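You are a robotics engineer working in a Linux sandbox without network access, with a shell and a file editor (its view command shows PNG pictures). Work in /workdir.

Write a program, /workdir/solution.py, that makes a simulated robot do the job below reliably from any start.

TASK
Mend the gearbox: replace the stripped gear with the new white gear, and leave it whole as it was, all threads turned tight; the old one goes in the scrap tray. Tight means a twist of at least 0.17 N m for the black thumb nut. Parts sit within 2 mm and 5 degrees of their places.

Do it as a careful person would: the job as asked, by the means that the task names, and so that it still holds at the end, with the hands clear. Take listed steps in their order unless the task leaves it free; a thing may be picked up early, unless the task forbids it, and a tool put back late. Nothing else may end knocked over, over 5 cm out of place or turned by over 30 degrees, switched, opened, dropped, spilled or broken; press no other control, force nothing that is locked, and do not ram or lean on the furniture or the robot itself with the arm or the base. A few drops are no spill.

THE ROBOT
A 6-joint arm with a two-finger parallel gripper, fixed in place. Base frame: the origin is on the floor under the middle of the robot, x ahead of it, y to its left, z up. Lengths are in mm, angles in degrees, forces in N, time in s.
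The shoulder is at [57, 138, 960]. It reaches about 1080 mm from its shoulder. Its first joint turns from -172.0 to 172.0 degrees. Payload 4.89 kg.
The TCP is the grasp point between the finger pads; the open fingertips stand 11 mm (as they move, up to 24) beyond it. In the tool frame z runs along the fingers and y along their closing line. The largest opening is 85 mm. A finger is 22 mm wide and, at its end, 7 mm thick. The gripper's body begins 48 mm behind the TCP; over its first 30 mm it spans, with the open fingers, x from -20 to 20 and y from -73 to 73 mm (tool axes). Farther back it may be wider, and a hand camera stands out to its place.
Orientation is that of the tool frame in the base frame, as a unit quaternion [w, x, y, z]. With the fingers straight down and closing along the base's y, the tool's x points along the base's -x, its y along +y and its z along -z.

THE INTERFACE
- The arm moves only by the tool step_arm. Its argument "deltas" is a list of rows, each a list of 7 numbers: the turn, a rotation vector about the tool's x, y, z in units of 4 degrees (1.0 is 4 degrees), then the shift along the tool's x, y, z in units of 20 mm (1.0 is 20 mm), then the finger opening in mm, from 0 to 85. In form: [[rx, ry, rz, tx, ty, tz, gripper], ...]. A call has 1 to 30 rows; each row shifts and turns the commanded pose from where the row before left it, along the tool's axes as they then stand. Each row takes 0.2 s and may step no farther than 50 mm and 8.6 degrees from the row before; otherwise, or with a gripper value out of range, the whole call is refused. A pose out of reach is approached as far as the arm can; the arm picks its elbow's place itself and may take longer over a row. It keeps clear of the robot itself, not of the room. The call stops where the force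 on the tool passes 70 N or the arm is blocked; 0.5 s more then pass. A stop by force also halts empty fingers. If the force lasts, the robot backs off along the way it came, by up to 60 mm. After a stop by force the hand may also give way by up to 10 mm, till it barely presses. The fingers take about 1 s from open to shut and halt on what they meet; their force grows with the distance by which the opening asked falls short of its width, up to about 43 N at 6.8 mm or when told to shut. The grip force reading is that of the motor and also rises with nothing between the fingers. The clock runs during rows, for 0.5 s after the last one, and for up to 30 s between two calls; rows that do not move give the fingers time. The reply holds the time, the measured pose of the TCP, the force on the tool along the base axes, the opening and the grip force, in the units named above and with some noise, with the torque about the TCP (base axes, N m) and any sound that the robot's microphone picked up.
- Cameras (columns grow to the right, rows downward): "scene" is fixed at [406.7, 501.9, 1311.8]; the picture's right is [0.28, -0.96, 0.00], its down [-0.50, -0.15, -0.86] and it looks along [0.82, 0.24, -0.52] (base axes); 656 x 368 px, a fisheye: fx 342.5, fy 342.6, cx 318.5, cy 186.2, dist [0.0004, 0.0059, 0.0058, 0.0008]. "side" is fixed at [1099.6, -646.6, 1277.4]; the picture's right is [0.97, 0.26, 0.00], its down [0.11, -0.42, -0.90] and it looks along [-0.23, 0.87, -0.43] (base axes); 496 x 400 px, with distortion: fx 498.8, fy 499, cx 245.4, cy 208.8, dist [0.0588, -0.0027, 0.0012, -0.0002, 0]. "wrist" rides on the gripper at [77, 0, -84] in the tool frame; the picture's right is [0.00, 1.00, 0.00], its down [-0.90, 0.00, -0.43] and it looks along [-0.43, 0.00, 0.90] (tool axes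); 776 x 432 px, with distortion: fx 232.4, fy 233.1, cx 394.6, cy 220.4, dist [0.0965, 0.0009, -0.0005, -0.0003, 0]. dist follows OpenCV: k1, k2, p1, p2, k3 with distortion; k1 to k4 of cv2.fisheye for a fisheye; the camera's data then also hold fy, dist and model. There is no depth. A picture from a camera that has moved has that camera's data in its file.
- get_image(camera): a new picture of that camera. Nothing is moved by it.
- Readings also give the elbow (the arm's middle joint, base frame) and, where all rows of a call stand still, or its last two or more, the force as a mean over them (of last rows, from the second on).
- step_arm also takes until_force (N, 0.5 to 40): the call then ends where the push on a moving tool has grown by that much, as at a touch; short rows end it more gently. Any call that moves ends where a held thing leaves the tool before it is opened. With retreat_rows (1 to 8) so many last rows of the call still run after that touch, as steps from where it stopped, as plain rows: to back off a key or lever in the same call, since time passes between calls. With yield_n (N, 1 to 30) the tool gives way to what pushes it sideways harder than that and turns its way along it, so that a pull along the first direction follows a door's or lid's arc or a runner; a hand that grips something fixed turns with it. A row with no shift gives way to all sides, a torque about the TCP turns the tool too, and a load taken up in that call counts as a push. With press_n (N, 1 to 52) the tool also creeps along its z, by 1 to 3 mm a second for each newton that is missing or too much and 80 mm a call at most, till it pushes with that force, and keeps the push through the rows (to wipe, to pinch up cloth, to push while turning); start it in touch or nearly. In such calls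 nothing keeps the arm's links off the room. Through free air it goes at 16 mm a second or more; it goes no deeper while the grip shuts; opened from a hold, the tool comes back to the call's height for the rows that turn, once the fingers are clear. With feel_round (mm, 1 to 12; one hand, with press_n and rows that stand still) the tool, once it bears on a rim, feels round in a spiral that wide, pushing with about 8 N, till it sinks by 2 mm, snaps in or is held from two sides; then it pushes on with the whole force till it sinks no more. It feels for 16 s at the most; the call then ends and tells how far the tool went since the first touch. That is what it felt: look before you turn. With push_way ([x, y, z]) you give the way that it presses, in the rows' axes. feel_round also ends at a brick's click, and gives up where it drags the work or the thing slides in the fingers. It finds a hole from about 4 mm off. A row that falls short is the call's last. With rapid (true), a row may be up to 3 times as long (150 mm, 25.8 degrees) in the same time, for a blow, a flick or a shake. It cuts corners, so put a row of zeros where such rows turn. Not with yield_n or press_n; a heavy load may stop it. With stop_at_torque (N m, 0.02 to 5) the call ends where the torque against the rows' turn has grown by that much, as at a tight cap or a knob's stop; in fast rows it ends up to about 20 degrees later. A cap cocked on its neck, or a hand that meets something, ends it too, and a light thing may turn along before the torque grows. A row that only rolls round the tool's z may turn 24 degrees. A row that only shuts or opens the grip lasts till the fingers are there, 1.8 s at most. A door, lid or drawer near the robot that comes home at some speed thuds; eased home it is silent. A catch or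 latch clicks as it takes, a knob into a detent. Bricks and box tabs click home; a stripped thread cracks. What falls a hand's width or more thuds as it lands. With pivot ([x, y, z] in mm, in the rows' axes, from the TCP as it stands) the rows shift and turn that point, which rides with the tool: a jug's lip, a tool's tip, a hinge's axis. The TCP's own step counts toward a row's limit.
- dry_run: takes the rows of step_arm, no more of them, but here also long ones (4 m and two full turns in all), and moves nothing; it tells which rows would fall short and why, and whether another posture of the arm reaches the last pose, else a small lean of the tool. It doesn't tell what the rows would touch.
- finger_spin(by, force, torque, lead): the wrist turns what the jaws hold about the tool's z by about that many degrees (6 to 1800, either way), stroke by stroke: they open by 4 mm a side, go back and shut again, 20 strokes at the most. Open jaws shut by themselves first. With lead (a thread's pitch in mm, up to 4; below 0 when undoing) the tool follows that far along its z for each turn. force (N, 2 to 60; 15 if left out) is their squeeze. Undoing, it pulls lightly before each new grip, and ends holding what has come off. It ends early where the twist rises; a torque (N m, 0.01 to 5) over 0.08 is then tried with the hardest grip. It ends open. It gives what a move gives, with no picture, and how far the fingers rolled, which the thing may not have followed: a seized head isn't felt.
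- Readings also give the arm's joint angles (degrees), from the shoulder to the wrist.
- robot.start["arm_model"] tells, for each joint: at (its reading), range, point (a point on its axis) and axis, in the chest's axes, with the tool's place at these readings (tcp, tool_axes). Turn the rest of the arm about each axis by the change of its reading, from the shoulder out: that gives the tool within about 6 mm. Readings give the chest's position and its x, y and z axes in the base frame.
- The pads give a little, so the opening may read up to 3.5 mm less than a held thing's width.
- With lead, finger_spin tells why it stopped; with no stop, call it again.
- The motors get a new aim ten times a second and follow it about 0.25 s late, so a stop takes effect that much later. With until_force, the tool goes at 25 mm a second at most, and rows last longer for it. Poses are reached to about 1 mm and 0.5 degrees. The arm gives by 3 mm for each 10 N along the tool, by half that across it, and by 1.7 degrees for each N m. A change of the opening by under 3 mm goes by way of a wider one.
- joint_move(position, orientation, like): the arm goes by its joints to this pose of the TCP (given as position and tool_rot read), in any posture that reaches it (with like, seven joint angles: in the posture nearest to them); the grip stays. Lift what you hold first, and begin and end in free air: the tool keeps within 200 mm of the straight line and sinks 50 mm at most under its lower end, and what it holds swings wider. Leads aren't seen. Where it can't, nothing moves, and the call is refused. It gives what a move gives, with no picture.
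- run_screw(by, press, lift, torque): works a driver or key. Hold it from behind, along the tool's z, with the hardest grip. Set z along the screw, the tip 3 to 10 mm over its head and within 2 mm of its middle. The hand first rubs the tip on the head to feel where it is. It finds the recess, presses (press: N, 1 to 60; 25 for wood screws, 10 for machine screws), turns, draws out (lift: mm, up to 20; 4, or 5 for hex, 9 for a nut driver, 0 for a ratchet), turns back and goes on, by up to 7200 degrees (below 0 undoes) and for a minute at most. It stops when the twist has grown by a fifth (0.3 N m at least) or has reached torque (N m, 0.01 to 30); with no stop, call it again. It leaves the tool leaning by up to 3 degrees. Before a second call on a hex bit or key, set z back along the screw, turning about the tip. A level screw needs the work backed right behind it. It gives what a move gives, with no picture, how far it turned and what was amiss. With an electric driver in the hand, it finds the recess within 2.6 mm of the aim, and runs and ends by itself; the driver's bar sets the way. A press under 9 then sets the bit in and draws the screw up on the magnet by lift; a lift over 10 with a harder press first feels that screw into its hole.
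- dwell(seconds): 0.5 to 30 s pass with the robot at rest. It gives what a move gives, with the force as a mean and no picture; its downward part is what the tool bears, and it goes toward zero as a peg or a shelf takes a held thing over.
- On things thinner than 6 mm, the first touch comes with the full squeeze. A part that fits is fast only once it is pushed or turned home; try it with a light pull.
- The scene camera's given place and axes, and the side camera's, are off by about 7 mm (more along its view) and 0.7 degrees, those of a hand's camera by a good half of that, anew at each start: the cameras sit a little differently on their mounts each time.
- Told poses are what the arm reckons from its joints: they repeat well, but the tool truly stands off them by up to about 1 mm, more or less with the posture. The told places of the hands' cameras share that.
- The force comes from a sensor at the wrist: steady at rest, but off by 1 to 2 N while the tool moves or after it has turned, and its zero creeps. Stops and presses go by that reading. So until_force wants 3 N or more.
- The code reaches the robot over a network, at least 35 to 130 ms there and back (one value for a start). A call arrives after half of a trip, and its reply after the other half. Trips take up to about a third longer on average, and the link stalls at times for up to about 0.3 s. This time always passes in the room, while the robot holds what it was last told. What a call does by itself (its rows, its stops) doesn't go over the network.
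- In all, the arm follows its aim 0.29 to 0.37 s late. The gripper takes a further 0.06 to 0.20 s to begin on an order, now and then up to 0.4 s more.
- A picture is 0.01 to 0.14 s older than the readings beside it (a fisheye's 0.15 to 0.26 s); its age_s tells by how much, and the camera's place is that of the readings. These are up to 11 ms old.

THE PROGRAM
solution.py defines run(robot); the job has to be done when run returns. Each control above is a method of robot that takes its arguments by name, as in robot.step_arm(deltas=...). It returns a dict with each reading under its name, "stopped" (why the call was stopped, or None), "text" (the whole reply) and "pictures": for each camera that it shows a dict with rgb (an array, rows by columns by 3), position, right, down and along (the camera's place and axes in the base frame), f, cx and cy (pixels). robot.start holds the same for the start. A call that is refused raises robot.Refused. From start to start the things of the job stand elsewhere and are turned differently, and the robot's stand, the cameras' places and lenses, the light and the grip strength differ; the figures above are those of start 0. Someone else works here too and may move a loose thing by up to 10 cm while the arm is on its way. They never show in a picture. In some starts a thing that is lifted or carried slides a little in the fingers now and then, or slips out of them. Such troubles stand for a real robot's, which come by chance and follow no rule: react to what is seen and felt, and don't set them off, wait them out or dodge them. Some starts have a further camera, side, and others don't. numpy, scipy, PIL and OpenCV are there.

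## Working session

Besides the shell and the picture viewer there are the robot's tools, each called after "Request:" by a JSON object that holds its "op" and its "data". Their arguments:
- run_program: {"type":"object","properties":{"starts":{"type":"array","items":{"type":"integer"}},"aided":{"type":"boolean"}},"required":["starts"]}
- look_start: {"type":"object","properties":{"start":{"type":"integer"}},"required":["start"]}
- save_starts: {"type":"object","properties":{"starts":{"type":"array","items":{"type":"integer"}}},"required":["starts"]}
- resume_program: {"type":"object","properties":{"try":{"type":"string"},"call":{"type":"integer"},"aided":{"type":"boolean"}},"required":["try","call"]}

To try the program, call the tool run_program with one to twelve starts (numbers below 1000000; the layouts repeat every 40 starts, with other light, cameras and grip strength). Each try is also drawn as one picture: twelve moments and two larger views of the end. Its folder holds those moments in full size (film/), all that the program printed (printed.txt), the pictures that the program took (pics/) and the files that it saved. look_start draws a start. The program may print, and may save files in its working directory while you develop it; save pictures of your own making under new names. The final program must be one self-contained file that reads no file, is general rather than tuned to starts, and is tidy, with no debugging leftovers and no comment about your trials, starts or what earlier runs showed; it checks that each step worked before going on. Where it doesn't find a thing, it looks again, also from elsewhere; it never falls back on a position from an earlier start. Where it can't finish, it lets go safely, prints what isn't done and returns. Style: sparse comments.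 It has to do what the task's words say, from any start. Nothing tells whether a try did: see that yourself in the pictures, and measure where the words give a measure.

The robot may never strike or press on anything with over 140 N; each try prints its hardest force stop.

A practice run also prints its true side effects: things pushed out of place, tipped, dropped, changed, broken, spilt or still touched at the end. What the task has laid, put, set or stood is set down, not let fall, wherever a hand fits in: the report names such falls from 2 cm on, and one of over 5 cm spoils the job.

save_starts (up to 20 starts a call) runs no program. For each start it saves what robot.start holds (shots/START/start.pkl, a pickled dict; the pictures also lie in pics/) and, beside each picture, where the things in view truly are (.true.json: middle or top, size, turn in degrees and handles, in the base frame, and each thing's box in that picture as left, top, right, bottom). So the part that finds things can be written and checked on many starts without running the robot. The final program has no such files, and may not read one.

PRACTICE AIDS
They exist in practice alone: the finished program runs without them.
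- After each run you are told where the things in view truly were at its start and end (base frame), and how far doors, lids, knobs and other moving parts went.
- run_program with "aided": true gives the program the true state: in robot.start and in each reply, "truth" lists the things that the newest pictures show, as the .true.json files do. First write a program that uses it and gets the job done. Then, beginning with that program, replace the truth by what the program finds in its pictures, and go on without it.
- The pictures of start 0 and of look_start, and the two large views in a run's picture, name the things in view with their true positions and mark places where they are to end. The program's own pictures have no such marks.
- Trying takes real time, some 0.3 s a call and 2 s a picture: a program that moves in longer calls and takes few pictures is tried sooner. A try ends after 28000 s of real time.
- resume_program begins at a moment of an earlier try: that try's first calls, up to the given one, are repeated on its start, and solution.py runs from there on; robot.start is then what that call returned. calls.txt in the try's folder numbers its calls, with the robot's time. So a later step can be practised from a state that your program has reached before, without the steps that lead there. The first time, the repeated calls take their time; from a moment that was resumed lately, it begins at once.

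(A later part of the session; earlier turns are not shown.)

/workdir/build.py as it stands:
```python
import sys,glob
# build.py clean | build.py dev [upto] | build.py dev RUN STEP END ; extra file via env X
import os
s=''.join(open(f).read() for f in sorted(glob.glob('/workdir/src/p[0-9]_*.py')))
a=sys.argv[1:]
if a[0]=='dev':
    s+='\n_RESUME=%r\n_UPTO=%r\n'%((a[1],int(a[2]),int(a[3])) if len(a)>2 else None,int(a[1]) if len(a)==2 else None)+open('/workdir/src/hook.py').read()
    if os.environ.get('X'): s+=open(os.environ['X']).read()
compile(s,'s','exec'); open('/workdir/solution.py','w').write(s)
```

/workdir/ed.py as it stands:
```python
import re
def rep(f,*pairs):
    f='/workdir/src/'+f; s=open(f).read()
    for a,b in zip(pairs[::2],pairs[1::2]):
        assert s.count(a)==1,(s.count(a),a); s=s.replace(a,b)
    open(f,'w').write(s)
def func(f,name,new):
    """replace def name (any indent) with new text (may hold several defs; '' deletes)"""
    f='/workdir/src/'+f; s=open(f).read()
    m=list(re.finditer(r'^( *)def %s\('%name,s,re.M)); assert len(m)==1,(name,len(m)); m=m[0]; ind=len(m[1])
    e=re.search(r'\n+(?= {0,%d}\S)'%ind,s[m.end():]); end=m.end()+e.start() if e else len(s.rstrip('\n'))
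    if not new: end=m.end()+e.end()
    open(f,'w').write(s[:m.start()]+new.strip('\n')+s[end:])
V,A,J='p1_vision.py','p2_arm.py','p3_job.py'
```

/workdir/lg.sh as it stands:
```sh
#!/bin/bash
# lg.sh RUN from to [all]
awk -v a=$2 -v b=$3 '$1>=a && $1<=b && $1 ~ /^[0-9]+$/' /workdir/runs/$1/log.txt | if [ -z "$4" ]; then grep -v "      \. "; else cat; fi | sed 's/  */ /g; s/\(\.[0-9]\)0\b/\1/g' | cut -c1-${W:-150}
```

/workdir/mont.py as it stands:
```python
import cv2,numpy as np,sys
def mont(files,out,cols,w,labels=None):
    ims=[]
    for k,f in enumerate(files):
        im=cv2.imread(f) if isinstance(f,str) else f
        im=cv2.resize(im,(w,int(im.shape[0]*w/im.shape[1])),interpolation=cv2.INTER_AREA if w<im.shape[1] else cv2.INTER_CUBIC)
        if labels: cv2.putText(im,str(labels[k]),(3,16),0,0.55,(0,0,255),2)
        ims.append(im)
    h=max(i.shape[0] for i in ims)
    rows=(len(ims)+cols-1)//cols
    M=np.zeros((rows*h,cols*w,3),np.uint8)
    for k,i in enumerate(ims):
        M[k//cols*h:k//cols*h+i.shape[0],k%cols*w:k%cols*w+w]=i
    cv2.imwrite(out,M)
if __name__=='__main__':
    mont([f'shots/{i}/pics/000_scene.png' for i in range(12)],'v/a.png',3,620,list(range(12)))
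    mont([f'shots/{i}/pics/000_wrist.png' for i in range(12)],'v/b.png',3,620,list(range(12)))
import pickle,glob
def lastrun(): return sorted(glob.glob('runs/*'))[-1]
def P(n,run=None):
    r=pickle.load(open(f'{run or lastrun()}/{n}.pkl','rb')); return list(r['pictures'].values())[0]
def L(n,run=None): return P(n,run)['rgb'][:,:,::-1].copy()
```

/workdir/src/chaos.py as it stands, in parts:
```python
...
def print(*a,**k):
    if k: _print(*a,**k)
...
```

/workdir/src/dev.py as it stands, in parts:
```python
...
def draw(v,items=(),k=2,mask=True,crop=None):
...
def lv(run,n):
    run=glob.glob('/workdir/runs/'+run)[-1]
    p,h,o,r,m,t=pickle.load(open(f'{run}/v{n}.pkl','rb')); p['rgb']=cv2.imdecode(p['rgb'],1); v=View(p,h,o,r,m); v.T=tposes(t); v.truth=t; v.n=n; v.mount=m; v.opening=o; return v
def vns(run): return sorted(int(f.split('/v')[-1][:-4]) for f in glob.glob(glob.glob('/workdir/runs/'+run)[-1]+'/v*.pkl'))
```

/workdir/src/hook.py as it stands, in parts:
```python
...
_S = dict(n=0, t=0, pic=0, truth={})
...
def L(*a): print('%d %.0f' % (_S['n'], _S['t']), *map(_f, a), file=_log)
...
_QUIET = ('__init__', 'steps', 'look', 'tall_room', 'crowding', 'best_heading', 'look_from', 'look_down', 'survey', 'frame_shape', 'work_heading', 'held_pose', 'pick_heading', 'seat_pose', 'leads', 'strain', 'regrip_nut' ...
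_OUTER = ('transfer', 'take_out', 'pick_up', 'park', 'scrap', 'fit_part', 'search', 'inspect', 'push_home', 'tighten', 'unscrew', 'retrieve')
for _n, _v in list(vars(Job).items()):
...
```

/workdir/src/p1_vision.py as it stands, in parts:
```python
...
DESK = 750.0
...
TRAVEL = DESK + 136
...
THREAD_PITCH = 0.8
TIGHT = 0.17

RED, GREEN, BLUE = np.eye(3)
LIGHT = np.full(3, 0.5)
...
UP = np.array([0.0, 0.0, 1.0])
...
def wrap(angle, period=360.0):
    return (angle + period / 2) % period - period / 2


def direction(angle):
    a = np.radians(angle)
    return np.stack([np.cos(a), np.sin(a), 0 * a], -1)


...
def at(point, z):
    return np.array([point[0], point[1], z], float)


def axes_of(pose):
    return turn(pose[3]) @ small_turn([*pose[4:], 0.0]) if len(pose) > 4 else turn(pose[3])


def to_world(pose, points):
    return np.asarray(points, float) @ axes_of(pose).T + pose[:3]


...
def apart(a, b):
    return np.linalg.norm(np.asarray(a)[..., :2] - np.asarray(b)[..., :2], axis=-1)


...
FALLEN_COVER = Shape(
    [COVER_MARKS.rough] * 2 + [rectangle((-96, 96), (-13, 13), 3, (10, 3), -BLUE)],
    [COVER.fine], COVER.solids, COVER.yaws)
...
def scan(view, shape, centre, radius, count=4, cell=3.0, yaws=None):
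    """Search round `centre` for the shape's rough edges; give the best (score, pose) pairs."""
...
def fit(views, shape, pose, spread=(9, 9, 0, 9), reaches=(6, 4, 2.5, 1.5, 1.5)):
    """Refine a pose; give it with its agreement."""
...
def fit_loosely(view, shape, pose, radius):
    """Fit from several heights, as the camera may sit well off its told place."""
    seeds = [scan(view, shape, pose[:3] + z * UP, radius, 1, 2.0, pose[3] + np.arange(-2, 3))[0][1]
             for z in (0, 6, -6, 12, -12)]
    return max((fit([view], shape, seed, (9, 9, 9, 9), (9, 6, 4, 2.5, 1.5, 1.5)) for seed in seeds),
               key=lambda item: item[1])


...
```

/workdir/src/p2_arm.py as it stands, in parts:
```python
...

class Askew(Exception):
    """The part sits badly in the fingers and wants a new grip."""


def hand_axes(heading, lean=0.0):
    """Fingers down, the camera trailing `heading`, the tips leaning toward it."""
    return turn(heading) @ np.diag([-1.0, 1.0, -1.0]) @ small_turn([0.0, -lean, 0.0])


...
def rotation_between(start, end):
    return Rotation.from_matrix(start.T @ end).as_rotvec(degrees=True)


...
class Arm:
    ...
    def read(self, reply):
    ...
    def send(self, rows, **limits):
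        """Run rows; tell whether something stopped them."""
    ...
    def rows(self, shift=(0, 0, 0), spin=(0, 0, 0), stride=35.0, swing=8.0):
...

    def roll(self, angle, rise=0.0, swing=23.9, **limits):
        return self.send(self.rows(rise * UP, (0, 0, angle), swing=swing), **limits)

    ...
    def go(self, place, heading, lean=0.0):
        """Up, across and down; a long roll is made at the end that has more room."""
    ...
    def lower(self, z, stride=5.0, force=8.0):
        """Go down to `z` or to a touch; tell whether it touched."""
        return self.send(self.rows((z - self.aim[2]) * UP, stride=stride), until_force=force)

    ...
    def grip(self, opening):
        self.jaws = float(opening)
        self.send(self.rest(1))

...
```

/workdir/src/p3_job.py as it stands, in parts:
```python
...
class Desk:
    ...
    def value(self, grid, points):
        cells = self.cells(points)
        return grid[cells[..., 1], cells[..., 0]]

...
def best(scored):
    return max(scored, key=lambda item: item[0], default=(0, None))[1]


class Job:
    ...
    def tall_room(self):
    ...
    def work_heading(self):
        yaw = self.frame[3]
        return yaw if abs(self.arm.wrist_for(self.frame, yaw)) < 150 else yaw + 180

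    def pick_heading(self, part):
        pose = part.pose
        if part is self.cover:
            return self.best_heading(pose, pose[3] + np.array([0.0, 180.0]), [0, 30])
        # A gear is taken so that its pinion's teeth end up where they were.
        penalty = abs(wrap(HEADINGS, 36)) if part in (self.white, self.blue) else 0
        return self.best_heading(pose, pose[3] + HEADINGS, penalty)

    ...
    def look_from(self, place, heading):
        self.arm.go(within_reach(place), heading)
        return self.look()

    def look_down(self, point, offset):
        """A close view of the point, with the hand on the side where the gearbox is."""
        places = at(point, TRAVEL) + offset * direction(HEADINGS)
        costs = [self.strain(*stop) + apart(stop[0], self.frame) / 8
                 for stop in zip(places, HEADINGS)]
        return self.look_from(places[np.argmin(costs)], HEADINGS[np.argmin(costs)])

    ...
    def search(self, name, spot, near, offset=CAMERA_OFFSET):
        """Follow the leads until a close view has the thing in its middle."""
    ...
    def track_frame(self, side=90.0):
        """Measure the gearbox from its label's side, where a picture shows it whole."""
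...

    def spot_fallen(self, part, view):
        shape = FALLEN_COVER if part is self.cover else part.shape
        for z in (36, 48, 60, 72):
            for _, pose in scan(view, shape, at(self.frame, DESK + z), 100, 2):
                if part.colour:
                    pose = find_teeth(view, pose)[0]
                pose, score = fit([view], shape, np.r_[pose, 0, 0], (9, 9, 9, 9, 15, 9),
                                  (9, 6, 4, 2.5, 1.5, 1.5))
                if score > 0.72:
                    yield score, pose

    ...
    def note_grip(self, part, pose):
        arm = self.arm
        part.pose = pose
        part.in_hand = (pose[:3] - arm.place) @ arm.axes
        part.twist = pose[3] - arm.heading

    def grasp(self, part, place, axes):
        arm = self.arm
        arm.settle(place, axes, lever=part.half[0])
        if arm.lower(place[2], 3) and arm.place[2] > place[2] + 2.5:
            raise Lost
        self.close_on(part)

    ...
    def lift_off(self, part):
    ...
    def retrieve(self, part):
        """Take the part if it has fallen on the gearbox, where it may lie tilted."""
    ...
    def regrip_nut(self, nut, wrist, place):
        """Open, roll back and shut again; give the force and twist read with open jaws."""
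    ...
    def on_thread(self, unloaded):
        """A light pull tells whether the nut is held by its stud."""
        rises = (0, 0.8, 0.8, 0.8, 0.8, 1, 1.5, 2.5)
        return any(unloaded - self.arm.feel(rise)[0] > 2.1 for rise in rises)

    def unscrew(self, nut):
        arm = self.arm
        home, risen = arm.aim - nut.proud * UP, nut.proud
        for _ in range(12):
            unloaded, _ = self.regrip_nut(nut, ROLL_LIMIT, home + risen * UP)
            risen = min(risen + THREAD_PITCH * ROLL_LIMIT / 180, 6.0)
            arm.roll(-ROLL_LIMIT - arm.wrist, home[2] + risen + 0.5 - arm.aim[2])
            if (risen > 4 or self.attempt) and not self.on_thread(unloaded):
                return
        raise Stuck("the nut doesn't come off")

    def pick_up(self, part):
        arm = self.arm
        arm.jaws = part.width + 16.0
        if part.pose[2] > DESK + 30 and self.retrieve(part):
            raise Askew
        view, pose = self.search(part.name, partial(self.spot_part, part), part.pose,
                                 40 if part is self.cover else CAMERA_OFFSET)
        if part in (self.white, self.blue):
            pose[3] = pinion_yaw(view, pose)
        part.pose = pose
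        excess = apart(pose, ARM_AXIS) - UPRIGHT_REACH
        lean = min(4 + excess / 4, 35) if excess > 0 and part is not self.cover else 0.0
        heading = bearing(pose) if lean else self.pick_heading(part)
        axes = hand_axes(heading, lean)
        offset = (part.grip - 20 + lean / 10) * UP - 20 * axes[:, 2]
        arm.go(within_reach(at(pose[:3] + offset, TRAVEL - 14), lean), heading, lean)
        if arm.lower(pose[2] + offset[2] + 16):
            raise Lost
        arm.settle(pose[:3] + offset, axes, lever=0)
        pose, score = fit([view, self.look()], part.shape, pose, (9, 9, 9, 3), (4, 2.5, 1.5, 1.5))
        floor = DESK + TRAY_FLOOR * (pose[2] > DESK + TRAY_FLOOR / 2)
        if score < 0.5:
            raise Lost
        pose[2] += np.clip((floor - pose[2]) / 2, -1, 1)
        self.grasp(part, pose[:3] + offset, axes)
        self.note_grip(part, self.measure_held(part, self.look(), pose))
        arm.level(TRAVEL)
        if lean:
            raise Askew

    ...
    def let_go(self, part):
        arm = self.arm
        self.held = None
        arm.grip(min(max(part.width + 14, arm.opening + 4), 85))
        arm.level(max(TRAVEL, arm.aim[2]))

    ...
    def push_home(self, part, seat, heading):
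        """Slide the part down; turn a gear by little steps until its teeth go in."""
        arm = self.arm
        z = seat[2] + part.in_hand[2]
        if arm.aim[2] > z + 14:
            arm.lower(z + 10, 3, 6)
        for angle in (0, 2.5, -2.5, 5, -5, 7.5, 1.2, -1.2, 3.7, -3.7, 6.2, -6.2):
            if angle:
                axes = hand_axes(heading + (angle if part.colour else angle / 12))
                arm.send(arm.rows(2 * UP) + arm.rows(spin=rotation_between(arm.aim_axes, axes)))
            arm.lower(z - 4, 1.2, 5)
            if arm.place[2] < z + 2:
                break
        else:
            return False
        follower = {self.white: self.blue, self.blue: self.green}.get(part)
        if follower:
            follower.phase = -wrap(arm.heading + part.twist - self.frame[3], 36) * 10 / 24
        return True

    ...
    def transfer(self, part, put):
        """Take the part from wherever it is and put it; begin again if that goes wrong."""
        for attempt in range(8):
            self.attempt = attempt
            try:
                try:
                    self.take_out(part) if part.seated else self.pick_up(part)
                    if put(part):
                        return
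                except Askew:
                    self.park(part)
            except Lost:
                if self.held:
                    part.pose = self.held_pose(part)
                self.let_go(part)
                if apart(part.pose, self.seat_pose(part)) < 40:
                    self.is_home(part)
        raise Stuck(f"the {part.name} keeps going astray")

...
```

```bash
cd /workdir && ./lg.sh 025_start19 250 254 all | grep " \. "; ./lg.sh 025_start19 264 271 all | grep " \. \|note_grip" ; ./lg.sh 025_start19 261 264 | grep "= fit.*S1[0-9][0-9] .* 0\. 0\. *\]" | W=200 awk '{print $NF}' | tr '\n' ' ';  ./lg.sh 025_start19 286 287 all | grep " \. "
cat > /tmp/e.py <<'EOF'
import sys; sys.path.insert(0,'/workdir')
from ed import *
func(J,'spot_fallen','''
    def spot_fallen_cover(self, view):
        for z in (48, 60, 72):
            for _, pose in scan(view, FALLEN_COVER, at(self.frame, DESK + z), 70, 2):
                for roll in (0, 40, -40):
                    found, score = fit([view], FALLEN_COVER, np.r_[pose, roll, 0],
                                       (9, 9, 9, 9, 15, 9), (9, 6, 4, 2.5, 1.5, 1.5))
                    if score > 0.6 and found[2] > DESK + 30:
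                        yield score, found
''')
func(J,'retrieve','''
    def retrieve_cover(self):
        """Take the cover if it has fallen on the gearbox, where it may lie tilted."""
        arm, cover = self.arm, self.cover
        pose = best(found for side in (90.0, 50.0)
                    for found in self.spot_fallen_cover(self.track_frame(side)))
        if pose is None:
            return False
        heading = self.work_heading()
        heading += wrap(pose[3] - heading, 180)
        flanges = to_world(pose, [(0, -13, 14), (0, 13, 14)])
        corners = to_world(pose, [(u, v, 0) for u in (-96, 96) for v in (-13, 13)])
        place = at(to_world(pose, 7 * UP), flanges[:, 2].min() + 16)
        arm.go(at(place, TRAVEL), heading)
        arm.lower(place[2], 3, 5)
        arm.grip(0)
        self.held = cover
        self.note_grip(cover, np.r_[place[:2], corners[:, 2].min(), pose[3]])
        self.lift_off(cover)
        return True

    def drag_clear(self, pose):
        """Draw the cover by a flange away from whatever keeps the fingers off it."""
        arm, room = self.arm, self.tall_room()
        heading = min((pose[3] - 90, pose[3] + 90),
                      key=lambda angle: self.desk.value(room, pose[:3] + 40 * direction(angle)))
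        arm.go(at(pose, TRAVEL) + 6 * direction(heading), heading)
        if arm.lower(DESK + 45) or not arm.lower(DESK + 28, 1, 4):
            return
        arm.send(arm.rows(-40 * direction(heading), stride=4), press_n=5)
''')
rep(J,'''        if part.pose[2] > DESK + 30 and self.retrieve(part):
''','''        if part is self.cover and apart(part.pose, self.frame) < 70 and self.retrieve_cover():
''','''        if arm.lower(pose[2] + offset[2] + 16):
            raise Lost
''','''        if arm.lower(pose[2] + offset[2] + 16):
            raise Blocked
''','''arm.place[2] > place[2] + 2.5:
            raise Lost
''','''arm.place[2] > place[2] + 2.5:
            raise Blocked
''','''            except Lost:
                if self.held:
''','''            except Lost as trouble:
                if isinstance(trouble, Blocked) and part is self.cover and not part.seated:
                    self.drag_clear(part.pose)
                if self.held:
''','''        home, risen = arm.aim - nut.proud * UP, nut.proud
''','''        home, risen = arm.aim - nut.proud * UP, nut.proud
        if nut.proud and not self.on_thread(self.regrip_nut(nut, arm.wrist, arm.aim)[0]):
            return
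''')
rep(A,'''class Askew(Exception):''','''class Blocked(Lost):
    """Something keeps the fingers off the part."""


class Askew(Exception):''')
rep('hook.py',"'retrieve')","'retrieve_cover', 'drag_clear')")
EOF
python /tmp/e.py; cat > /tmp/a.py <<'EOF'
exec(open('/workdir/src/dev.py').read())
ims=[]
job=Job.__new__(Job); job.frame=np.array([637.5,391.5,750,282])
for n in (262,264):
    v=lv('025_start19',n); t=time.time(); R=list(job.spot_fallen_cover(v)); print(time.time()-t)
    for s,p in sorted(R,key=lambda x:-x[0])[:4]: print(n,'%.2f'%s,p)
    ims.append(draw(v,[(FALLEN_COVER,best(R))],k=2,crop=(best(R),380)))
print([t for t in v.truth if 'cover' in t['name']])
cv2.imwrite('/workdir/v/a.png',np.hstack(ims[:2])[150:650])
EOF
python /tmp/a.py
```

```text
250 471 . lower 6 (637.1 391.5 843.5) q6 100.9 F [-0.8, -0.2, 0.0] T [0.04, -0.13, 0.03] o 40.0 0.0 
251 473 . grip 1 (637.2 391.5 843.6) q6 100.9 F [-0.17, -0.06, 0.55] T [0.07, -0.06, 0.01] o 26.0 44.0 
252 474 . lift_off 3 (637.3 391.4 854.3) q6 100.8 F [0.4, 0.0, -1.0] T [-0.02, 0.05, -0.02] o 26.0 44.1 
253 475 . level 2 (637.1 391.2 885.8) q6 100.9 F [0.6, -0.4, -0.7] T [0.03, 0.1, -0.03] o 26.0 0.7 
254 477 . go 6 (643.2 396.0 887.4) q6 100.3 F [0.5, 0.7, -1.2] T [-0.13, 0.09, -0.02] o 0.0 35.2 row 2: the held thing left the tool; the commande 
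265 490 . go 6 (630.8 388.9 885.6) q6 101.2 F [0.5, 0.2, -0.39] T [-0.05, 0.08, -0.02] o 42.0 0.0 
266 492 . lower 4 (630.9 388.8 866.9) q6 101.1 F [0.2, -0.6, 0.2] T [0.09, 0.06, 0.02] o 42.0 0.1 
267 493 . settle 2 (631.2 390.2 867.0) q6 101.2 F [-0.1, -0.7, -0.1] T [0.11, 0.0, 0.01] o 42.0 0.1 
268 494 . settle 2 (631.2 390.2 867.0) q6 101.2 F [-0.3, -1.1, -0.2] T [0.16, -0.04, 0.0] o 42.0 0.0 
269 496 . settle 2 (630.9 389.1 866.0) q6 101.3 F [0.7, -0.7, -0.2] T [0.13, 0.12, -0.01] o 42.0 0.2 
270 498 . lower 7 (631.1 389.4 848.4) q6 101.3 F [-0.3, -0.4, 0.2] T [0.07, -0.04, 0.02] o 42.0 0.0 
271 499 . grip 1 (631.1 389.4 848.3) q6 101.3 F [-0.04, -0.59, 0.21] T [0.07, -0.03, 0.01] o 2.0 37.9 
0.52) 0.55) 0.96) 286 518 . go 7 (571.6 387.5 871.8) q6 103.6 F [0.0, -0.2, 0.3] T [0.02, 0.01, 0.03] o 42.0 0.0 
287 522 . lower 16 (572.0 387.6 802.5) q6 103.6 F [-0.7, 0.2, -0.1] T [-0.04, -0.08, -0.01] o 42.0 0.1 row 16: the force on the tool changed by as muc
0.6336071491241455
262 0.97 [637.34 391.07 824.12 281.96  48.62  -0.08]
262 0.97 [637.35 391.07 824.11 281.96  48.56  -0.04]
262 0.73 [638.39 392.53 817.98 281.16  47.93   3.47]
262 0.66 [635.56 390.77 823.29 281.73   5.46  -0.45]
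0.6602156162261963
264 0.94 [637.48 391.21 823.72 281.87  47.99   0.12]
264 0.94 [637.47 391.2  823.74 281.86  47.97   0.14]
[{'name': 'gearbox cover', 'centre': [632.0, 390.0, 829.0], 'size': [192.0, 26.0, 14.0], 'yaw': -78.0, 'tilt': 48, 'foot_top_z': [814.0, 843.0]}]
```

View /workdir/v/a.png

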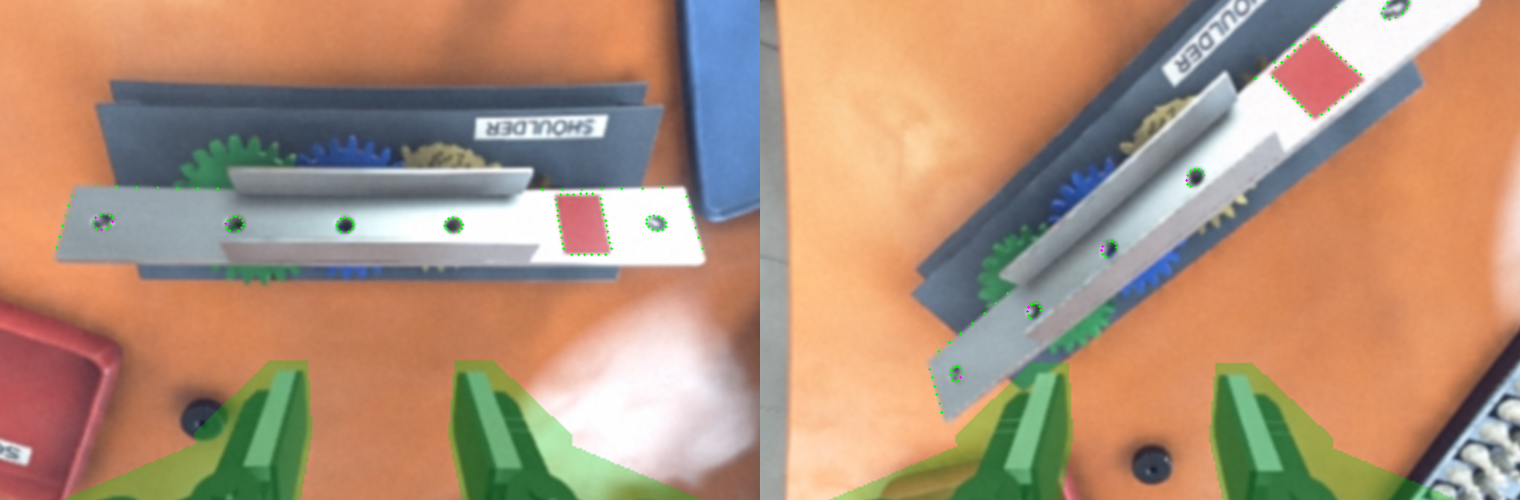

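```bash
cd /workdir && cat > /tmp/x.py <<'EOF'

_tr=Job.transfer
def _tr2(s,part,put):
    if part is s.cover and part.seated and not _S.get('done'):
        _S['done']=1; part.seated=False; part.pose=np.r_[s.arm.place-26*UP,s.arm.heading]; s.let_go(part)
    _tr(s,part,put); s.track_frame(); s.look_down(part.pose,40)
Job.transfer=_tr2
EOF
X=/tmp/x.py python build.py dev 025_start19 3 4
```

```text
(no output)
```

Request:
{"op": "resume_program", "data": {"try": "025_start19", "call": 258, "aided": true}}

```text
start 19: the program ran to its end; ended at 556 s after 45 calls; force stops 0; side effects: none; picture: runs/026_start19/film.png
truly, at the start (base frame, mm): gearbox frame middle [648.0, 371.0, 788.0], turned -80.0 degrees; gearbox cover middle [648.0, 371.0, 824.0], turned -80.0 degrees; white gear middle [487.0, 520.0, 768.0], turned 118.0 degrees; blue gear middle [650.0, 360.0, 805.0], turned -80.0 degrees; green gear middle [656.0, 326.0, 809.0], turned -80.0 degrees; black thumb nut middle [633.0, 454.0, 826.0], turned -80.0 degrees; black thumb nut middle [664.0, 287.0, 826.0], turned -80.0 degrees; stripped gear middle [646.0, 394.0, 801.0], turned -80.0 degrees; tray scrap top [785.0, 214.0, 754.0], turned -104.0 degrees; spares tray middle [513.0, 552.0, 754.0], turned -55.0 degrees
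truly, at the end (base frame, mm): gearbox frame middle [639.0, 391.0, 788.0], turned -78.0 degrees; gearbox cover middle [746.0, 469.0, 763.0], turned -93.0 degrees; white gear middle [487.0, 520.0, 768.0], turned 118.0 degrees; blue gear middle [641.0, 380.0, 805.0], turned -76.0 degrees; green gear middle [648.0, 346.0, 809.0], turned -79.0 degrees; black thumb nut middle [537.0, 420.0, 756.0], turned -95.0 degrees; black thumb nut middle [782.0, 323.0, 756.0], turned 157.0 degrees; stripped gear middle [636.0, 414.0, 801.0], turned -79.0 degrees; tray scrap top [785.0, 214.0, 754.0], turned -104.0 degrees; mug middle [424.0, 863.0, 797.0], turned 155.0 degrees; spares tray middle [513.0, 552.0, 754.0], turned -55.0 degrees
truly, parts that move: carton lid turns from 0 (shut) to 150 (open) degrees: -0 at the start, -0 to -0 on the way, -0 at the end; clock start and pause key slides from 0 (shut) to 2 (open) mm: -0 at the start, -0 to -0 on the way, -0 at the end; clock plus one minute key slides from 0 (shut) to 2 (open) mm: -0 at the start, -0 to -0 on the way, -0 at the end
11 Askew @pick_up:1107 (cover)
44 Stuck the cover is nowhere in sight@search:869 (cover)
Stopped: the cover is nowhere in sight. Not done: take off the cover
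end 45 555.6
```

Request:
{"op": "resume_program", "data": {"try": "025_start19", "call": 285, "aided": true}}

```text
start 19: the program ran to its end; ended at 653 s after 88 calls; force stops 0; side effects: none; picture: runs/027_start19/film.png
truly, at the start (base frame, mm): gearbox frame middle [648.0, 371.0, 788.0], turned -80.0 degrees; gearbox cover middle [648.0, 371.0, 824.0], turned -80.0 degrees; white gear middle [487.0, 520.0, 768.0], turned 118.0 degrees; blue gear middle [650.0, 360.0, 805.0], turned -80.0 degrees; green gear middle [656.0, 326.0, 809.0], turned -80.0 degrees; black thumb nut middle [633.0, 454.0, 826.0], turned -80.0 degrees; black thumb nut middle [664.0, 287.0, 826.0], turned -80.0 degrees; stripped gear middle [646.0, 394.0, 801.0], turned -80.0 degrees; tray scrap top [785.0, 214.0, 754.0], turned -104.0 degrees; spares tray middle [513.0, 552.0, 754.0], turned -55.0 degrees
truly, at the end (base frame, mm): gearbox frame middle [637.0, 391.0, 788.0], turned -78.0 degrees; gearbox cover middle [537.0, 389.0, 761.0], turned -78.0 degrees; white gear middle [478.0, 530.0, 768.0], turned 114.0 degrees; blue gear middle [640.0, 380.0, 805.0], turned -75.0 degrees; green gear middle [647.0, 347.0, 809.0], turned -77.0 degrees; black thumb nut middle [502.0, 413.0, 756.0], turned -94.0 degrees; black thumb nut middle [782.0, 323.0, 756.0], turned 157.0 degrees; stripped gear middle [635.0, 414.0, 801.0], turned -80.0 degrees; tray scrap top [785.0, 214.0, 754.0], turned -104.0 degrees; spares tray middle [506.0, 559.0, 754.0], turned -59.0 degrees; white rook middle [808.0, 530.0, 770.0], turned -16.0 degrees; white knight middle [818.0, 519.0, 770.0], turned 59.0 degrees; scrap tray middle [785.0, 214.0, 760.0], turned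 -104.0 degrees; white bishop middle [829.0, 509.0, 771.0], turned -16.0 degrees; white pawn middle [818.0, 542.0, 768.0], turned -52.0 degrees; white queen middle [840.0, 498.0, 772.0], turned -33.0 degrees
12 Blocked @pick_up:1120 (cover)
34 Lost @pick_up:1125 (cover)
44 Lost @pick_up:1125 (cover)
54 Lost @pick_up:1125 (cover)
61 Lost @pick_up:1125 (cover)
68 Lost @pick_up:1125 (cover)
76 Lost @pick_up:1125 (cover)
85 Lost @pick_up:1125 (cover)
87 Stuck the cover keeps going astray@transfer:1316 (cover)
Stopped: the cover keeps going astray. Not done: take off the cover
end 88 653.4
```

Request:
{"op": "resume_program", "data": {"try": "024_start53", "call": 149, "aided": true}}

```text
start 53: the program ran to its end; ended at 364 s after 31 calls; force stops 0; side effects: none; picture: runs/028_start53/film.png
truly, at the start (base frame, mm): gearbox frame middle [660.0, 419.0, 788.0], turned -53.0 degrees; gearbox cover middle [660.0, 419.0, 824.0], turned -53.0 degrees; white gear middle [460.0, 662.0, 768.0], turned -96.0 degrees; blue gear middle [667.0, 410.0, 805.0], turned -53.0 degrees; green gear middle [688.0, 383.0, 809.0], turned -53.0 degrees; black thumb nut middle [609.0, 487.0, 826.0], turned -53.0 degrees; black thumb nut middle [712.0, 351.0, 826.0], turned -53.0 degrees; stripped gear middle [648.0, 439.0, 801.0], turned -53.0 degrees; tray scrap top [798.0, 256.0, 754.0], turned -50.0 degrees
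truly, at the end (base frame, mm): gearbox frame middle [661.0, 420.0, 788.0], turned -53.0 degrees; gearbox cover middle [661.0, 420.0, 829.0], turned -52.0 degrees; white gear middle [460.0, 662.0, 768.0], turned -96.0 degrees; blue gear middle [668.0, 411.0, 805.0], turned -53.0 degrees; green gear middle [688.0, 383.0, 809.0], turned -53.0 degrees; black thumb nut middle [568.0, 553.0, 756.0], turned -115.0 degrees; black thumb nut middle [789.0, 435.0, 756.0], turned -143.0 degrees; stripped gear middle [649.0, 439.0, 801.0], turned -53.0 degrees; spares tray middle [502.0, 655.0, 754.0], turned -46.0 degrees; mug middle [424.0, 934.0, 797.0], turned 155.0 degrees
truly, parts that move: carton lid turns from 0 (shut) to 150 (open) degrees: -0 at the start, -0 to -0 on the way, -0 at the end; clock start and pause key slides from 0 (shut) to 2 (open) mm: -0 at the start, -0 to -0 on the way, -0 at the end; clock plus one minute key slides from 0 (shut) to 2 (open) mm: -0 at the start, -0 to -0 on the way, -0 at the end
30 Stuck the cover is nowhere in sight@search:869 (cover)
Stopped: the cover is nowhere in sight. Not done: take off the cover
end 31 363.7
```

```bash
cd /workdir && ./lg.sh 026_start19 5 18 all | grep -v "= fit\|TRUE .* gear \|TRUE black"; echo; ./lg.sh 027_start19 12 34 all | grep -v "TRUE .* gear \|= fit (v[0-9]*) S[0-9]* .* 40\. \|settle" | grep -v "= fit" | cut -c1-140; echo; W=190 ./lg.sh 028_start53 0 7  | grep -v TRUE | head -12
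```

```text
5 488 . go 5 (671.5 374.4 885.9) q6 48.6 F [0.16, -1.36, -0.02] T [0.24, 0.02, -0.03] o 42.0 0.1 
6 488 TRUE scrap tray (785.0, 214.0, 750.0, -104.0, 0)
6 488 = track_frame 50.0 -> v6
7 491 . go 6 (632.5 390.8 885.8) q6 101.1 F [0.89, -0.18, -0.3] T [-0.01, 0.1, -0.02] o 42.0 0.1 
8 495 . lower 16 (632.5 390.7 840.0) q6 101.1 F [-0.4, 0.5, 0.2] T [-0.06, -0.06, 0.02] o 42.0 0.1 
9 497 . grip 1 (630.1 391.6 841.3) q6 101.0 F [-5.13, 0.26, 2.33] T [0.0, 0.02, 0.05] o 14.0 43.6 
10 498 . lift_off 3 (632.6 390.4 850.4) q6 101.1 F [0.6, -0.6, -0.5] T [0.09, 0.09, -0.01] o 14.0 43.8 
11 499 . level 2 (632.3 390.3 885.9) q6 101.0 F [0.1, -0.4, -0.6] T [0.05, 0.03, -0.02] o 14.0 43.1 
11 499 = retrieve_cover -> True
11 499 !! Askew @pick_up:1107 (cover)
11 499 > park cover
11 499 = parking_place cover False -> [746.29 469.85 750. 266.97]
11 499 = parking_place cover False -> [746.29 469.85 750. 266.97]
12 501 . go 6 (746.0 470.1 886.0) q6 118.1 F [0.65, 0.54, -0.17] T [-0.05, 0.08, 0.0] o 14.0 43.4 
13 506 . lower 21 (746.2 470.2 785.3) q6 118.1 F [0.2, -0.1, 0.1] T [0.01, 0.03, 0.01] o 14.0 44.2 
14 509 . lower 17 (746.4 470.3 774.8) q6 118.1 F [0.1, 0.7, 1.1] T [-0.07, 0.01, -0.01] o 14.0 43.8 row 12: the force on the tool changed by as much 
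15 511 . grip 1 (746.4 470.3 774.7) q6 118.1 F [0.23, 0.64, 0.46] T [-0.11, 0.04, -0.01] o 39.6 0.1 
16 512 . level 5 (746.3 470.2 886.1) q6 118.1 F [-0.1, 0.4, -0.5] T [-0.08, 0.0, -0.02] o 39.6 0.1 
16 512 = set_down cover 750.0 5 -> True
16 512 = park cover -> True
16 512 > pick_up cover
16 512 > search cover f [748.86 468.4 747.77 266.82] 40
17 514 . go 6 (720.4 439.4 886.1) q6 159.0 F [0.23, 1.02, -0.63] T [-0.17, 0.09, 0.0] o 42.0 0.1 
18 514 TRUE gearbox frame (639.0, 391.0, 750.0, -78.0, 0)
18 514 TRUE gearbox cover (746.0, 469.0, 750.0, -93.0, 90)

12 533 . lower 16 (571.9 387.4 802.5) q6 103.8 F [-1.6, -0.1, 1.7] T [-0.01, -0.11, 0.01] o 42.0 0.1 row 16: the force on the tool changed b
12 533 !! Blocked @pick_up:1120 (cover)
12 533 > drag_clear [572.08 387.28 752. 281.44]
13 534 . level 4 (572.0 387.2 886.1) q6 103.8 F [-0.6, -0.6, -0.8] T [0.06, -0.07, -0.02] o 42.0 0.1 
14 536 . go 7 (578.7 388.5 885.9) q6 13.4 F [-0.57, -2.88, 0.31] T [0.39, -0.03, 0.02] o 42.0 0.0 
15 541 . lower 19 (578.2 388.2 794.3) q6 13.4 F [0.0, 0.1, 0.4] T [0.01, 0.0, 0.0] o 42.0 0.1 
16 544 . lower 18 (578.5 388.4 786.7) q6 13.4 F [-0.5, -0.8, -0.2] T [0.11, -0.02, -0.01] o 42.0 0.1 row 13: the force on the tool changed b
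17 547 . drag_clear 10 (539.6 380.9 786.3) q6 14.4 F [2.1, -0.6, 5.2] T [-0.07, -0.05, 0.0] o 42.4 0.7 
18 548 . grip 1 (539.4 380.8 786.1) q6 14.5 F [0.41, -0.1, 0.0] T [-0.02, 0.04, -0.03] o 46.1 0.1 
19 550 . level 4 (539.1 380.6 883.7) q6 14.3 F [-0.4, -0.3, -0.6] T [0.04, -0.03, -0.01] o 46.3 0.1 
19 550 > pick_up cover
19 550 > retrieve_cover
20 552 . go 6 (674.8 399.4 882.9) q6 10.4 F [0.49, 0.14, -0.36] T [0.0, -0.04, -0.01] o 42.4 0.0 
21 552 TRUE gearbox cover (537.0, 389.0, 750.0, -78.0, 3)
21 552 TRUE black thumb nut (502.0, 413.0, 750.0, -94.0, 0)
21 552 = track_frame 90.0 -> v21
22 554 . level 1 (674.9 399.4 885.1) q6 10.4 F [0.2, -0.3, -1.1] T [0.04, 0.04, -0.02] o 42.4 0.1 
23 556 . go 5 (671.3 374.2 885.4) q6 48.7 F [0.34, 0.98, -0.41] T [-0.15, 0.1, -0.02] o 42.4 0.1 
24 556 = track_frame 50.0 -> v24
24 556 = retrieve_cover -> False
24 556 > search cover f [572.08 387.28 752. 281.44] 40
25 558 . go 5 (612.2 387.8 885.7) q6 23.5 F [-0.14, 0.49, -0.43] T [-0.06, 0.0, -0.01] o 42.4 0.0 
26 558 TRUE spares tray (506.0, 559.0, 750.0, -59.0, 0)
27 560 . go 3 (577.7 391.0 885.6) q6 25.1 F [-0.24, 0.21, -0.38] T [-0.02, 0.04, -0.01] o 42.4 0.1 
28 560 = search cover f [572.08 387.28 752. 281.44] -> (v28 [537.98 390.41 752. 281.65])
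29 562 . go 7 (538.1 390.4 872.3) q6 105.2 F [0.1, 3.1, -0.2] T [-0.43, 0.03, 0.0] o 42.4 0.1 
30 566 . lower 16 (537.5 390.8 794.5) q6 105.3 F [0.8, -0.5, 0.1] T [0.08, 0.11, 0.0] o 42.4 0.0 
34 570 !! Lost @pick_up:1125 (cover)

0 0 STEP 3
2 320 > transfer cover park
2 320 > pick_up cover
2 320 > search cover f [691.4 439.1 859.3 36.36] 40
4 323 = fit (v4) S164 [610.4 409.1 752. 304. ] -> ([609.89 410.11 752. 302.06] 0.52)
6 326 = fit (v6) S164 [670.4 448.1 752. 318. ] -> ([673.61 447.27 752. 317. ] 0.53)
```

```bash
cd /workdir && cat > /tmp/e.py <<'EOF'
import sys; sys.path.insert(0,'/workdir')
from ed import *
func(J,'spot_fallen_cover','''
    def spot_fallen_cover(self, near):
        for heading in self.frame[3] + np.array([90.0, 50.0]):
            view = self.look_from(at(near, TRAVEL) + 38 * direction(heading), heading)
            seeds = [np.r_[pose, roll, 0] for z in (2, 14, 36, 48, 60, 72)
                     for _, pose in scan(view, FALLEN_COVER, at(near, DESK + z), 90, 2)
                     for roll in (0, 40, -40)]
            for seed in seeds:
                pose, score = fit([view], FALLEN_COVER, seed, (9, 9, 9, 9, 15, 9), WIDE_REACHES)
                if score > 0.7:
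                    yield score, pose
''')
func(J,'retrieve_cover','''
    def retrieve_cover(self):
        """Take the cover if it lies tilted or on top of something, as after a fall."""
        arm, cover = self.arm, self.cover
        pose = best(self.spot_fallen_cover(cover.pose))
        if pose is None or (pose[2] < DESK + 4 and abs(pose[4]) < 10 and abs(pose[5]) < 1.2):
            return False
        cover.pose = pose[:4]
        heading = self.pick_heading(cover)
        # Shutting the fingers sets the last of the roll right.
        roll = np.clip(pose[4] - np.clip(pose[4], -15, 15), -45, 45)
        axes = axes_of([*pose[:4], roll, pose[5]]) @ hand_axes(heading - pose[3])
        place = to_world(pose, 7 * UP) - 18 * axes[:, 2]
        before = place - 30 * axes[:, 2]
        arm.go(at(before, TRAVEL), heading)
        arm.send(arm.turn_rows(axes))
        arm.send(arm.rows(before - arm.aim, stride=5) + arm.rows(place - before, stride=3),
                 until_force=6)
        if np.linalg.norm(arm.place - place) > 8:
            raise Blocked
        arm.grip(0)
        self.held = cover
        self.lift_off(cover)
        arm.send(arm.turn_rows(hand_axes(heading)))
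        self.note_grip(cover, np.r_[arm.place - 25 * UP, pose[3]])
        return True
''')
rep(J,"apart(part.pose, self.frame) < 70 and self.retrieve_cover()","self.attempt and self.retrieve_cover()",
"arm.rows(spin=rotation_between(arm.aim_axes, axes)))","arm.turn_rows(axes))","-40 * direction(heading), stride=4","-20 * direction(heading), stride=4")
rep(A,'''    def roll(self, angle''','''    def turn_rows(self, axes):
        return self.rows(spin=rotation_between(self.aim_axes, axes))

    def roll(self, angle''')
rep(V,'''(9, 9, 9, 9), (9, 6, 4, 2.5, 1.5, 1.5)) for seed in seeds),''','''(9, 9, 9, 9), WIDE_REACHES) for seed in seeds),''','''TIGHT = 0.17
''','''TIGHT = 0.17
WIDE_REACHES = (9, 6, 4, 2.5, 1.5, 1.5)
''')
EOF
python /tmp/e.py; X=/tmp/x.py python build.py dev 025_start19 3 4
```

```text
(no output)
```

Request:
{"op": "resume_program", "data": {"try": "025_start19", "call": 258, "aided": true}}

```text
start 19: the program ran to its end; ended at 527 s after 31 calls; force stops 0; side effects: none; picture: runs/029_start19/film.png
truly, at the start (base frame, mm): gearbox frame middle [648.0, 371.0, 788.0], turned -80.0 degrees; gearbox cover middle [648.0, 371.0, 824.0], turned -80.0 degrees; white gear middle [487.0, 520.0, 768.0], turned 118.0 degrees; blue gear middle [650.0, 360.0, 805.0], turned -80.0 degrees; green gear middle [656.0, 326.0, 809.0], turned -80.0 degrees; black thumb nut middle [633.0, 454.0, 826.0], turned -80.0 degrees; black thumb nut middle [664.0, 287.0, 826.0], turned -80.0 degrees; stripped gear middle [646.0, 394.0, 801.0], turned -80.0 degrees; tray scrap top [785.0, 214.0, 754.0], turned -104.0 degrees; spares tray middle [513.0, 552.0, 754.0], turned -55.0 degrees
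truly, at the end (base frame, mm): gearbox frame middle [637.0, 391.0, 788.0], turned -78.0 degrees; gearbox cover middle [632.0, 390.0, 829.0], turned -78.0 degrees; white gear middle [487.0, 520.0, 768.0], turned 118.0 degrees; blue gear middle [640.0, 380.0, 805.0], turned -74.0 degrees; green gear middle [647.0, 347.0, 809.0], turned -80.0 degrees; black thumb nut middle [537.0, 420.0, 756.0], turned -95.0 degrees; black thumb nut middle [782.0, 323.0, 756.0], turned 157.0 degrees; stripped gear middle [634.0, 414.0, 801.0], turned -80.0 degrees; tray scrap top [785.0, 214.0, 754.0], turned -104.0 degrees; mug middle [424.0, 863.0, 797.0], turned 155.0 degrees; spares tray middle [513.0, 552.0, 754.0], turned -55.0 degrees
truly, parts that move: carton lid turns from 0 (shut) to 150 (open) degrees: -0 at the start, -0 to -0 on the way, -0 at the end; clock start and pause key slides from 0 (shut) to 2 (open) mm: -0 at the start, -0 to -0 on the way, -0 at the end; clock plus one minute key slides from 0 (shut) to 2 (open) mm: -0 at the start, -0 to -0 on the way, -0 at the end
30 Stuck the cover is nowhere in sight@search:873 (cover)
Stopped: the cover is nowhere in sight. Not done: take off the cover
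end 31 527.4
```

Request:
{"op": "resume_program", "data": {"try": "025_start19", "call": 285, "aided": true}}

```text
start 19: the program ran to its end; ended at 593 s after 45 calls; force stops 0; side effects: none; picture: runs/030_start19/film.png
truly, at the start (base frame, mm): gearbox frame middle [648.0, 371.0, 788.0], turned -80.0 degrees; gearbox cover middle [648.0, 371.0, 824.0], turned -80.0 degrees; white gear middle [487.0, 520.0, 768.0], turned 118.0 degrees; blue gear middle [650.0, 360.0, 805.0], turned -80.0 degrees; green gear middle [656.0, 326.0, 809.0], turned -80.0 degrees; black thumb nut middle [633.0, 454.0, 826.0], turned -80.0 degrees; black thumb nut middle [664.0, 287.0, 826.0], turned -80.0 degrees; stripped gear middle [646.0, 394.0, 801.0], turned -80.0 degrees; tray scrap top [785.0, 214.0, 754.0], turned -104.0 degrees; spares tray middle [513.0, 552.0, 754.0], turned -55.0 degrees
truly, at the end (base frame, mm): gearbox frame middle [637.0, 391.0, 788.0], turned -78.0 degrees; gearbox cover middle [746.0, 470.0, 757.0], turned -63.0 degrees; white gear middle [484.0, 525.0, 768.0], turned 116.0 degrees; blue gear middle [640.0, 380.0, 805.0], turned -75.0 degrees; green gear middle [647.0, 347.0, 809.0], turned -77.0 degrees; black thumb nut middle [527.0, 418.0, 756.0], turned -95.0 degrees; black thumb nut middle [782.0, 323.0, 756.0], turned 157.0 degrees; stripped gear middle [635.0, 414.0, 801.0], turned -80.0 degrees; tray scrap top [785.0, 214.0, 754.0], turned -104.0 degrees; white rook middle [808.0, 530.0, 770.0], turned -16.0 degrees; white knight middle [818.0, 519.0, 770.0], turned 59.0 degrees; white bishop middle [829.0, 509.0, 771.0], turned -16.0 degrees; white queen middle [840.0, 498.0, 772.0], turned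 -33.0 degrees; white king middle [851.0, 486.0, 773.0], turned -45.0 degrees; white pawn middle [818.0, 542.0, 768.0], turned -52.0 degrees; white pawn middle [830.0, 531.0, 768.0], turned -46.0 degrees
8 Blocked @pick_up:1132 (cover)
end 45 592.7
```

```bash
cd /workdir && X=/tmp/x.py python build.py dev 024_start53 3 4
```

```text
(no output)
```

Request:
{"op": "resume_program", "data": {"try": "024_start53", "call": 149, "aided": true}}

```text
start 53: the program ran to its end; ended at 365 s after 31 calls; force stops 0; side effects: none; picture: runs/031_start53/film.png
truly, at the start (base frame, mm): gearbox frame middle [660.0, 419.0, 788.0], turned -53.0 degrees; gearbox cover middle [660.0, 419.0, 824.0], turned -53.0 degrees; white gear middle [460.0, 662.0, 768.0], turned -96.0 degrees; blue gear middle [667.0, 410.0, 805.0], turned -53.0 degrees; green gear middle [688.0, 383.0, 809.0], turned -53.0 degrees; black thumb nut middle [609.0, 487.0, 826.0], turned -53.0 degrees; black thumb nut middle [712.0, 351.0, 826.0], turned -53.0 degrees; stripped gear middle [648.0, 439.0, 801.0], turned -53.0 degrees; tray scrap top [798.0, 256.0, 754.0], turned -50.0 degrees
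truly, at the end (base frame, mm): gearbox frame middle [661.0, 420.0, 788.0], turned -53.0 degrees; gearbox cover middle [661.0, 420.0, 829.0], turned -52.0 degrees; white gear middle [460.0, 662.0, 768.0], turned -96.0 degrees; blue gear middle [668.0, 411.0, 805.0], turned -53.0 degrees; green gear middle [688.0, 383.0, 809.0], turned -53.0 degrees; black thumb nut middle [568.0, 553.0, 756.0], turned -115.0 degrees; black thumb nut middle [789.0, 435.0, 756.0], turned -143.0 degrees; stripped gear middle [649.0, 439.0, 801.0], turned -53.0 degrees; spares tray middle [502.0, 655.0, 754.0], turned -46.0 degrees; mug middle [424.0, 934.0, 797.0], turned 155.0 degrees
truly, parts that move: carton lid turns from 0 (shut) to 150 (open) degrees: -0 at the start, -0 to -0 on the way, -0 at the end; clock start and pause key slides from 0 (shut) to 2 (open) mm: -0 at the start, -0 to -0 on the way, -0 at the end; clock plus one minute key slides from 0 (shut) to 2 (open) mm: -0 at the start, -0 to -0 on the way, -0 at the end
30 Stuck the cover is nowhere in sight@search:873 (cover)
Stopped: the cover is nowhere in sight. Not done: take off the cover
end 31 364.9
```

```bash
cd /workdir && cat > /tmp/x.py <<'EOF'

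_to=Job.take_out
def _to2(s,part):
    if not _S.get('done'):
        _S['done']=1; part.seated=False; part.pose=np.r_[s.arm.place-26*UP,s.arm.heading]; raise Lost
    _to(s,part)
Job.take_out=_to2
EOF
X=/tmp/x.py python build.py dev 024_start53 3 4; cat > test_flat.py <<'EOF'
exec(open('/workdir/src/dev.py').read())
from multiprocessing import Pool
def one(run):
    cv2.setNumThreads(1); out=[]
    for n in vns(run):
        v=lv(run,n); p=v.T.get('gearbox cover')
        if p is None or p[2]>756 or not 20<apart(p,v.hand)<55 or abs(v.hand[2]-TRAVEL)>3: continue
        job=Job.__new__(Job); job.frame=p; job.look_from=lambda *a:v; t=time.time()
        R=list(job.spot_fallen_cover(p+[7,-5,0,0]))
        if R: s,q=max(R,key=lambda x:x[0]); out.append((run,n,s,q[2]-750,q[4],q[5],apart(p,q),time.time()-t))
        else: print('none',run,n)
        break
    return out
if __name__=='__main__':
    runs=[d.split('/')[-1] for d in glob.glob('/workdir/runs/01[789]_*')]
    R=sum(Pool(2).map(one,runs),[]); a=np.array([r[2:] for r in R]); print(len(a)); print(np.percentile(a,[0,10,50,90,100],axis=0))
EOF
python test_flat.py
```

```text
32
[[ 0.82 -0.74 -4.48 -0.68  0.01  2.61]
 [ 0.92 -0.36 -1.73 -0.35  0.35  2.63]
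 [ 0.99  0.05 -0.01 -0.03  0.63  2.74]
 [ 1.    0.44  2.42  0.31  1.37  2.86]
 [ 1.    0.89  4.26  0.44  1.65  3.02]]
```

Request:
{"op": "resume_program", "data": {"try": "024_start53", "call": 149, "aided": true}}

```text
start 53: the program ran to its end; ended at 390 s after 41 calls; force stops 0; side effects: none; picture: runs/032_start53/film.png
truly, at the start (base frame, mm): gearbox frame middle [660.0, 419.0, 788.0], turned -53.0 degrees; gearbox cover middle [660.0, 419.0, 824.0], turned -53.0 degrees; white gear middle [460.0, 662.0, 768.0], turned -96.0 degrees; blue gear middle [667.0, 410.0, 805.0], turned -53.0 degrees; green gear middle [688.0, 383.0, 809.0], turned -53.0 degrees; black thumb nut middle [609.0, 487.0, 826.0], turned -53.0 degrees; black thumb nut middle [712.0, 351.0, 826.0], turned -53.0 degrees; stripped gear middle [648.0, 439.0, 801.0], turned -53.0 degrees; tray scrap top [798.0, 256.0, 754.0], turned -50.0 degrees
truly, at the end (base frame, mm): gearbox frame middle [661.0, 420.0, 788.0], turned -53.0 degrees; gearbox cover middle [715.0, 552.0, 757.0], turned -23.0 degrees; white gear middle [460.0, 662.0, 768.0], turned -96.0 degrees; blue gear middle [668.0, 411.0, 805.0], turned -53.0 degrees; green gear middle [688.0, 383.0, 809.0], turned -53.0 degrees; black thumb nut middle [568.0, 553.0, 756.0], turned -115.0 degrees; black thumb nut middle [789.0, 435.0, 756.0], turned -143.0 degrees; stripped gear middle [649.0, 439.0, 801.0], turned -53.0 degrees; tray scrap top [798.0, 256.0, 754.0], turned -50.0 degrees; white rook middle [807.0, 601.0, 770.0], turned -16.0 degrees; white knight middle [818.0, 590.0, 770.0], turned 59.0 degrees; white bishop middle [829.0, 580.0, 771.0], turned -16.0 degrees; white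 pawn middle [818.0, 613.0, 768.0], turned -52.0 degrees; white queen middle [840.0, 569.0, 772.0], turned -33.0 degrees; white pawn middle [829.0, 602.0, 768.0], turned -46.0 degrees; white pawn middle [840.0, 591.0, 768.0], turned -19.0 degrees
17 Askew @pick_up:1119 (cover)
end 41 389.5
```

```bash
cd /workdir && X=/tmp/x.py python build.py dev 025_start19 3 4
```

```text
(no output)
```

Request:
{"op": "resume_program", "data": {"try": "025_start19", "call": 258, "aided": true}}

```text
start 19: the program ran to its end; ended at 559 s after 44 calls; force stops 0; side effects: none; picture: runs/033_start19/film.png
truly, at the start (base frame, mm): gearbox frame middle [648.0, 371.0, 788.0], turned -80.0 degrees; gearbox cover middle [648.0, 371.0, 824.0], turned -80.0 degrees; white gear middle [487.0, 520.0, 768.0], turned 118.0 degrees; blue gear middle [650.0, 360.0, 805.0], turned -80.0 degrees; green gear middle [656.0, 326.0, 809.0], turned -80.0 degrees; black thumb nut middle [633.0, 454.0, 826.0], turned -80.0 degrees; black thumb nut middle [664.0, 287.0, 826.0], turned -80.0 degrees; stripped gear middle [646.0, 394.0, 801.0], turned -80.0 degrees; tray scrap top [785.0, 214.0, 754.0], turned -104.0 degrees; spares tray middle [513.0, 552.0, 754.0], turned -55.0 degrees
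truly, at the end (base frame, mm): gearbox frame middle [637.0, 391.0, 788.0], turned -78.0 degrees; gearbox cover middle [746.0, 470.0, 757.0], turned -93.0 degrees; white gear middle [487.0, 520.0, 768.0], turned 118.0 degrees; blue gear middle [640.0, 380.0, 805.0], turned -74.0 degrees; green gear middle [647.0, 347.0, 809.0], turned -80.0 degrees; black thumb nut middle [537.0, 420.0, 756.0], turned -95.0 degrees; black thumb nut middle [782.0, 323.0, 756.0], turned 157.0 degrees; stripped gear middle [634.0, 414.0, 801.0], turned -80.0 degrees; tray scrap top [785.0, 214.0, 754.0], turned -104.0 degrees; white rook middle [808.0, 530.0, 770.0], turned -16.0 degrees; white knight middle [818.0, 519.0, 770.0], turned 59.0 degrees; white bishop middle [829.0, 509.0, 771.0], turned -16.0 degrees; white queen middle [840.0, 498.0, 772.0], turned -33.0 degrees; white pawn middle [818.0, 542.0, 768.0], turned -52.0 degrees; white pawn middle [830.0, 531.0, 768.0], turned -46.0 degrees; white king middle [851.0, 486.0, 773.0], turned -45.0 degrees
17 Askew @pick_up:1119 (cover)
end 44 559.1
```

```bash
cd /workdir && cat > /tmp/a.py <<'EOF'
import glob,re,collections,numpy as np
S=collections.defaultdict(list)
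for d in sorted(glob.glob('/workdir/runs/0[12][489]_start*')):
    try: L=open(d+'/log.txt').read().split('\n')
    except: continue
    for i,l in enumerate(L):
        m=re.search(r'= is_home (.*) -> (\w+)',l)
        if m:
            j=i-1; s=[]
            while '= fit' in L[j]: s.append(float(L[j].split()[-1][:-1])); j-=1
            S[m[1][-5:] if 'nut' in m[1] else m[1],m[2]].append(max(s+[0]))
for k,v in S.items(): print(k,len(v),np.sort(v)[:8])
EOF
python /tmp/a.py
```

```text
('white gear', 'True') 35 [0.88 0.88 0.94 0.94 0.96 0.96 0.98 0.98]
('blue gear', 'True') 33 [0.81 0.81 0.83 0.85 0.85 0.85 0.85 0.87]
('green gear', 'True') 32 [0.66 0.72 0.74 0.74 0.75 0.79 0.8  0.8 ]
('cover', 'True') 33 [0.81 0.88 0.89 0.9  0.9  0.91 0.91 0.91]
('b nut', 'True') 128 [0.76 0.76 0.76 0.82 0.82 0.82 0.85 0.85]
('cover', 'False') 1 [0.58]
```

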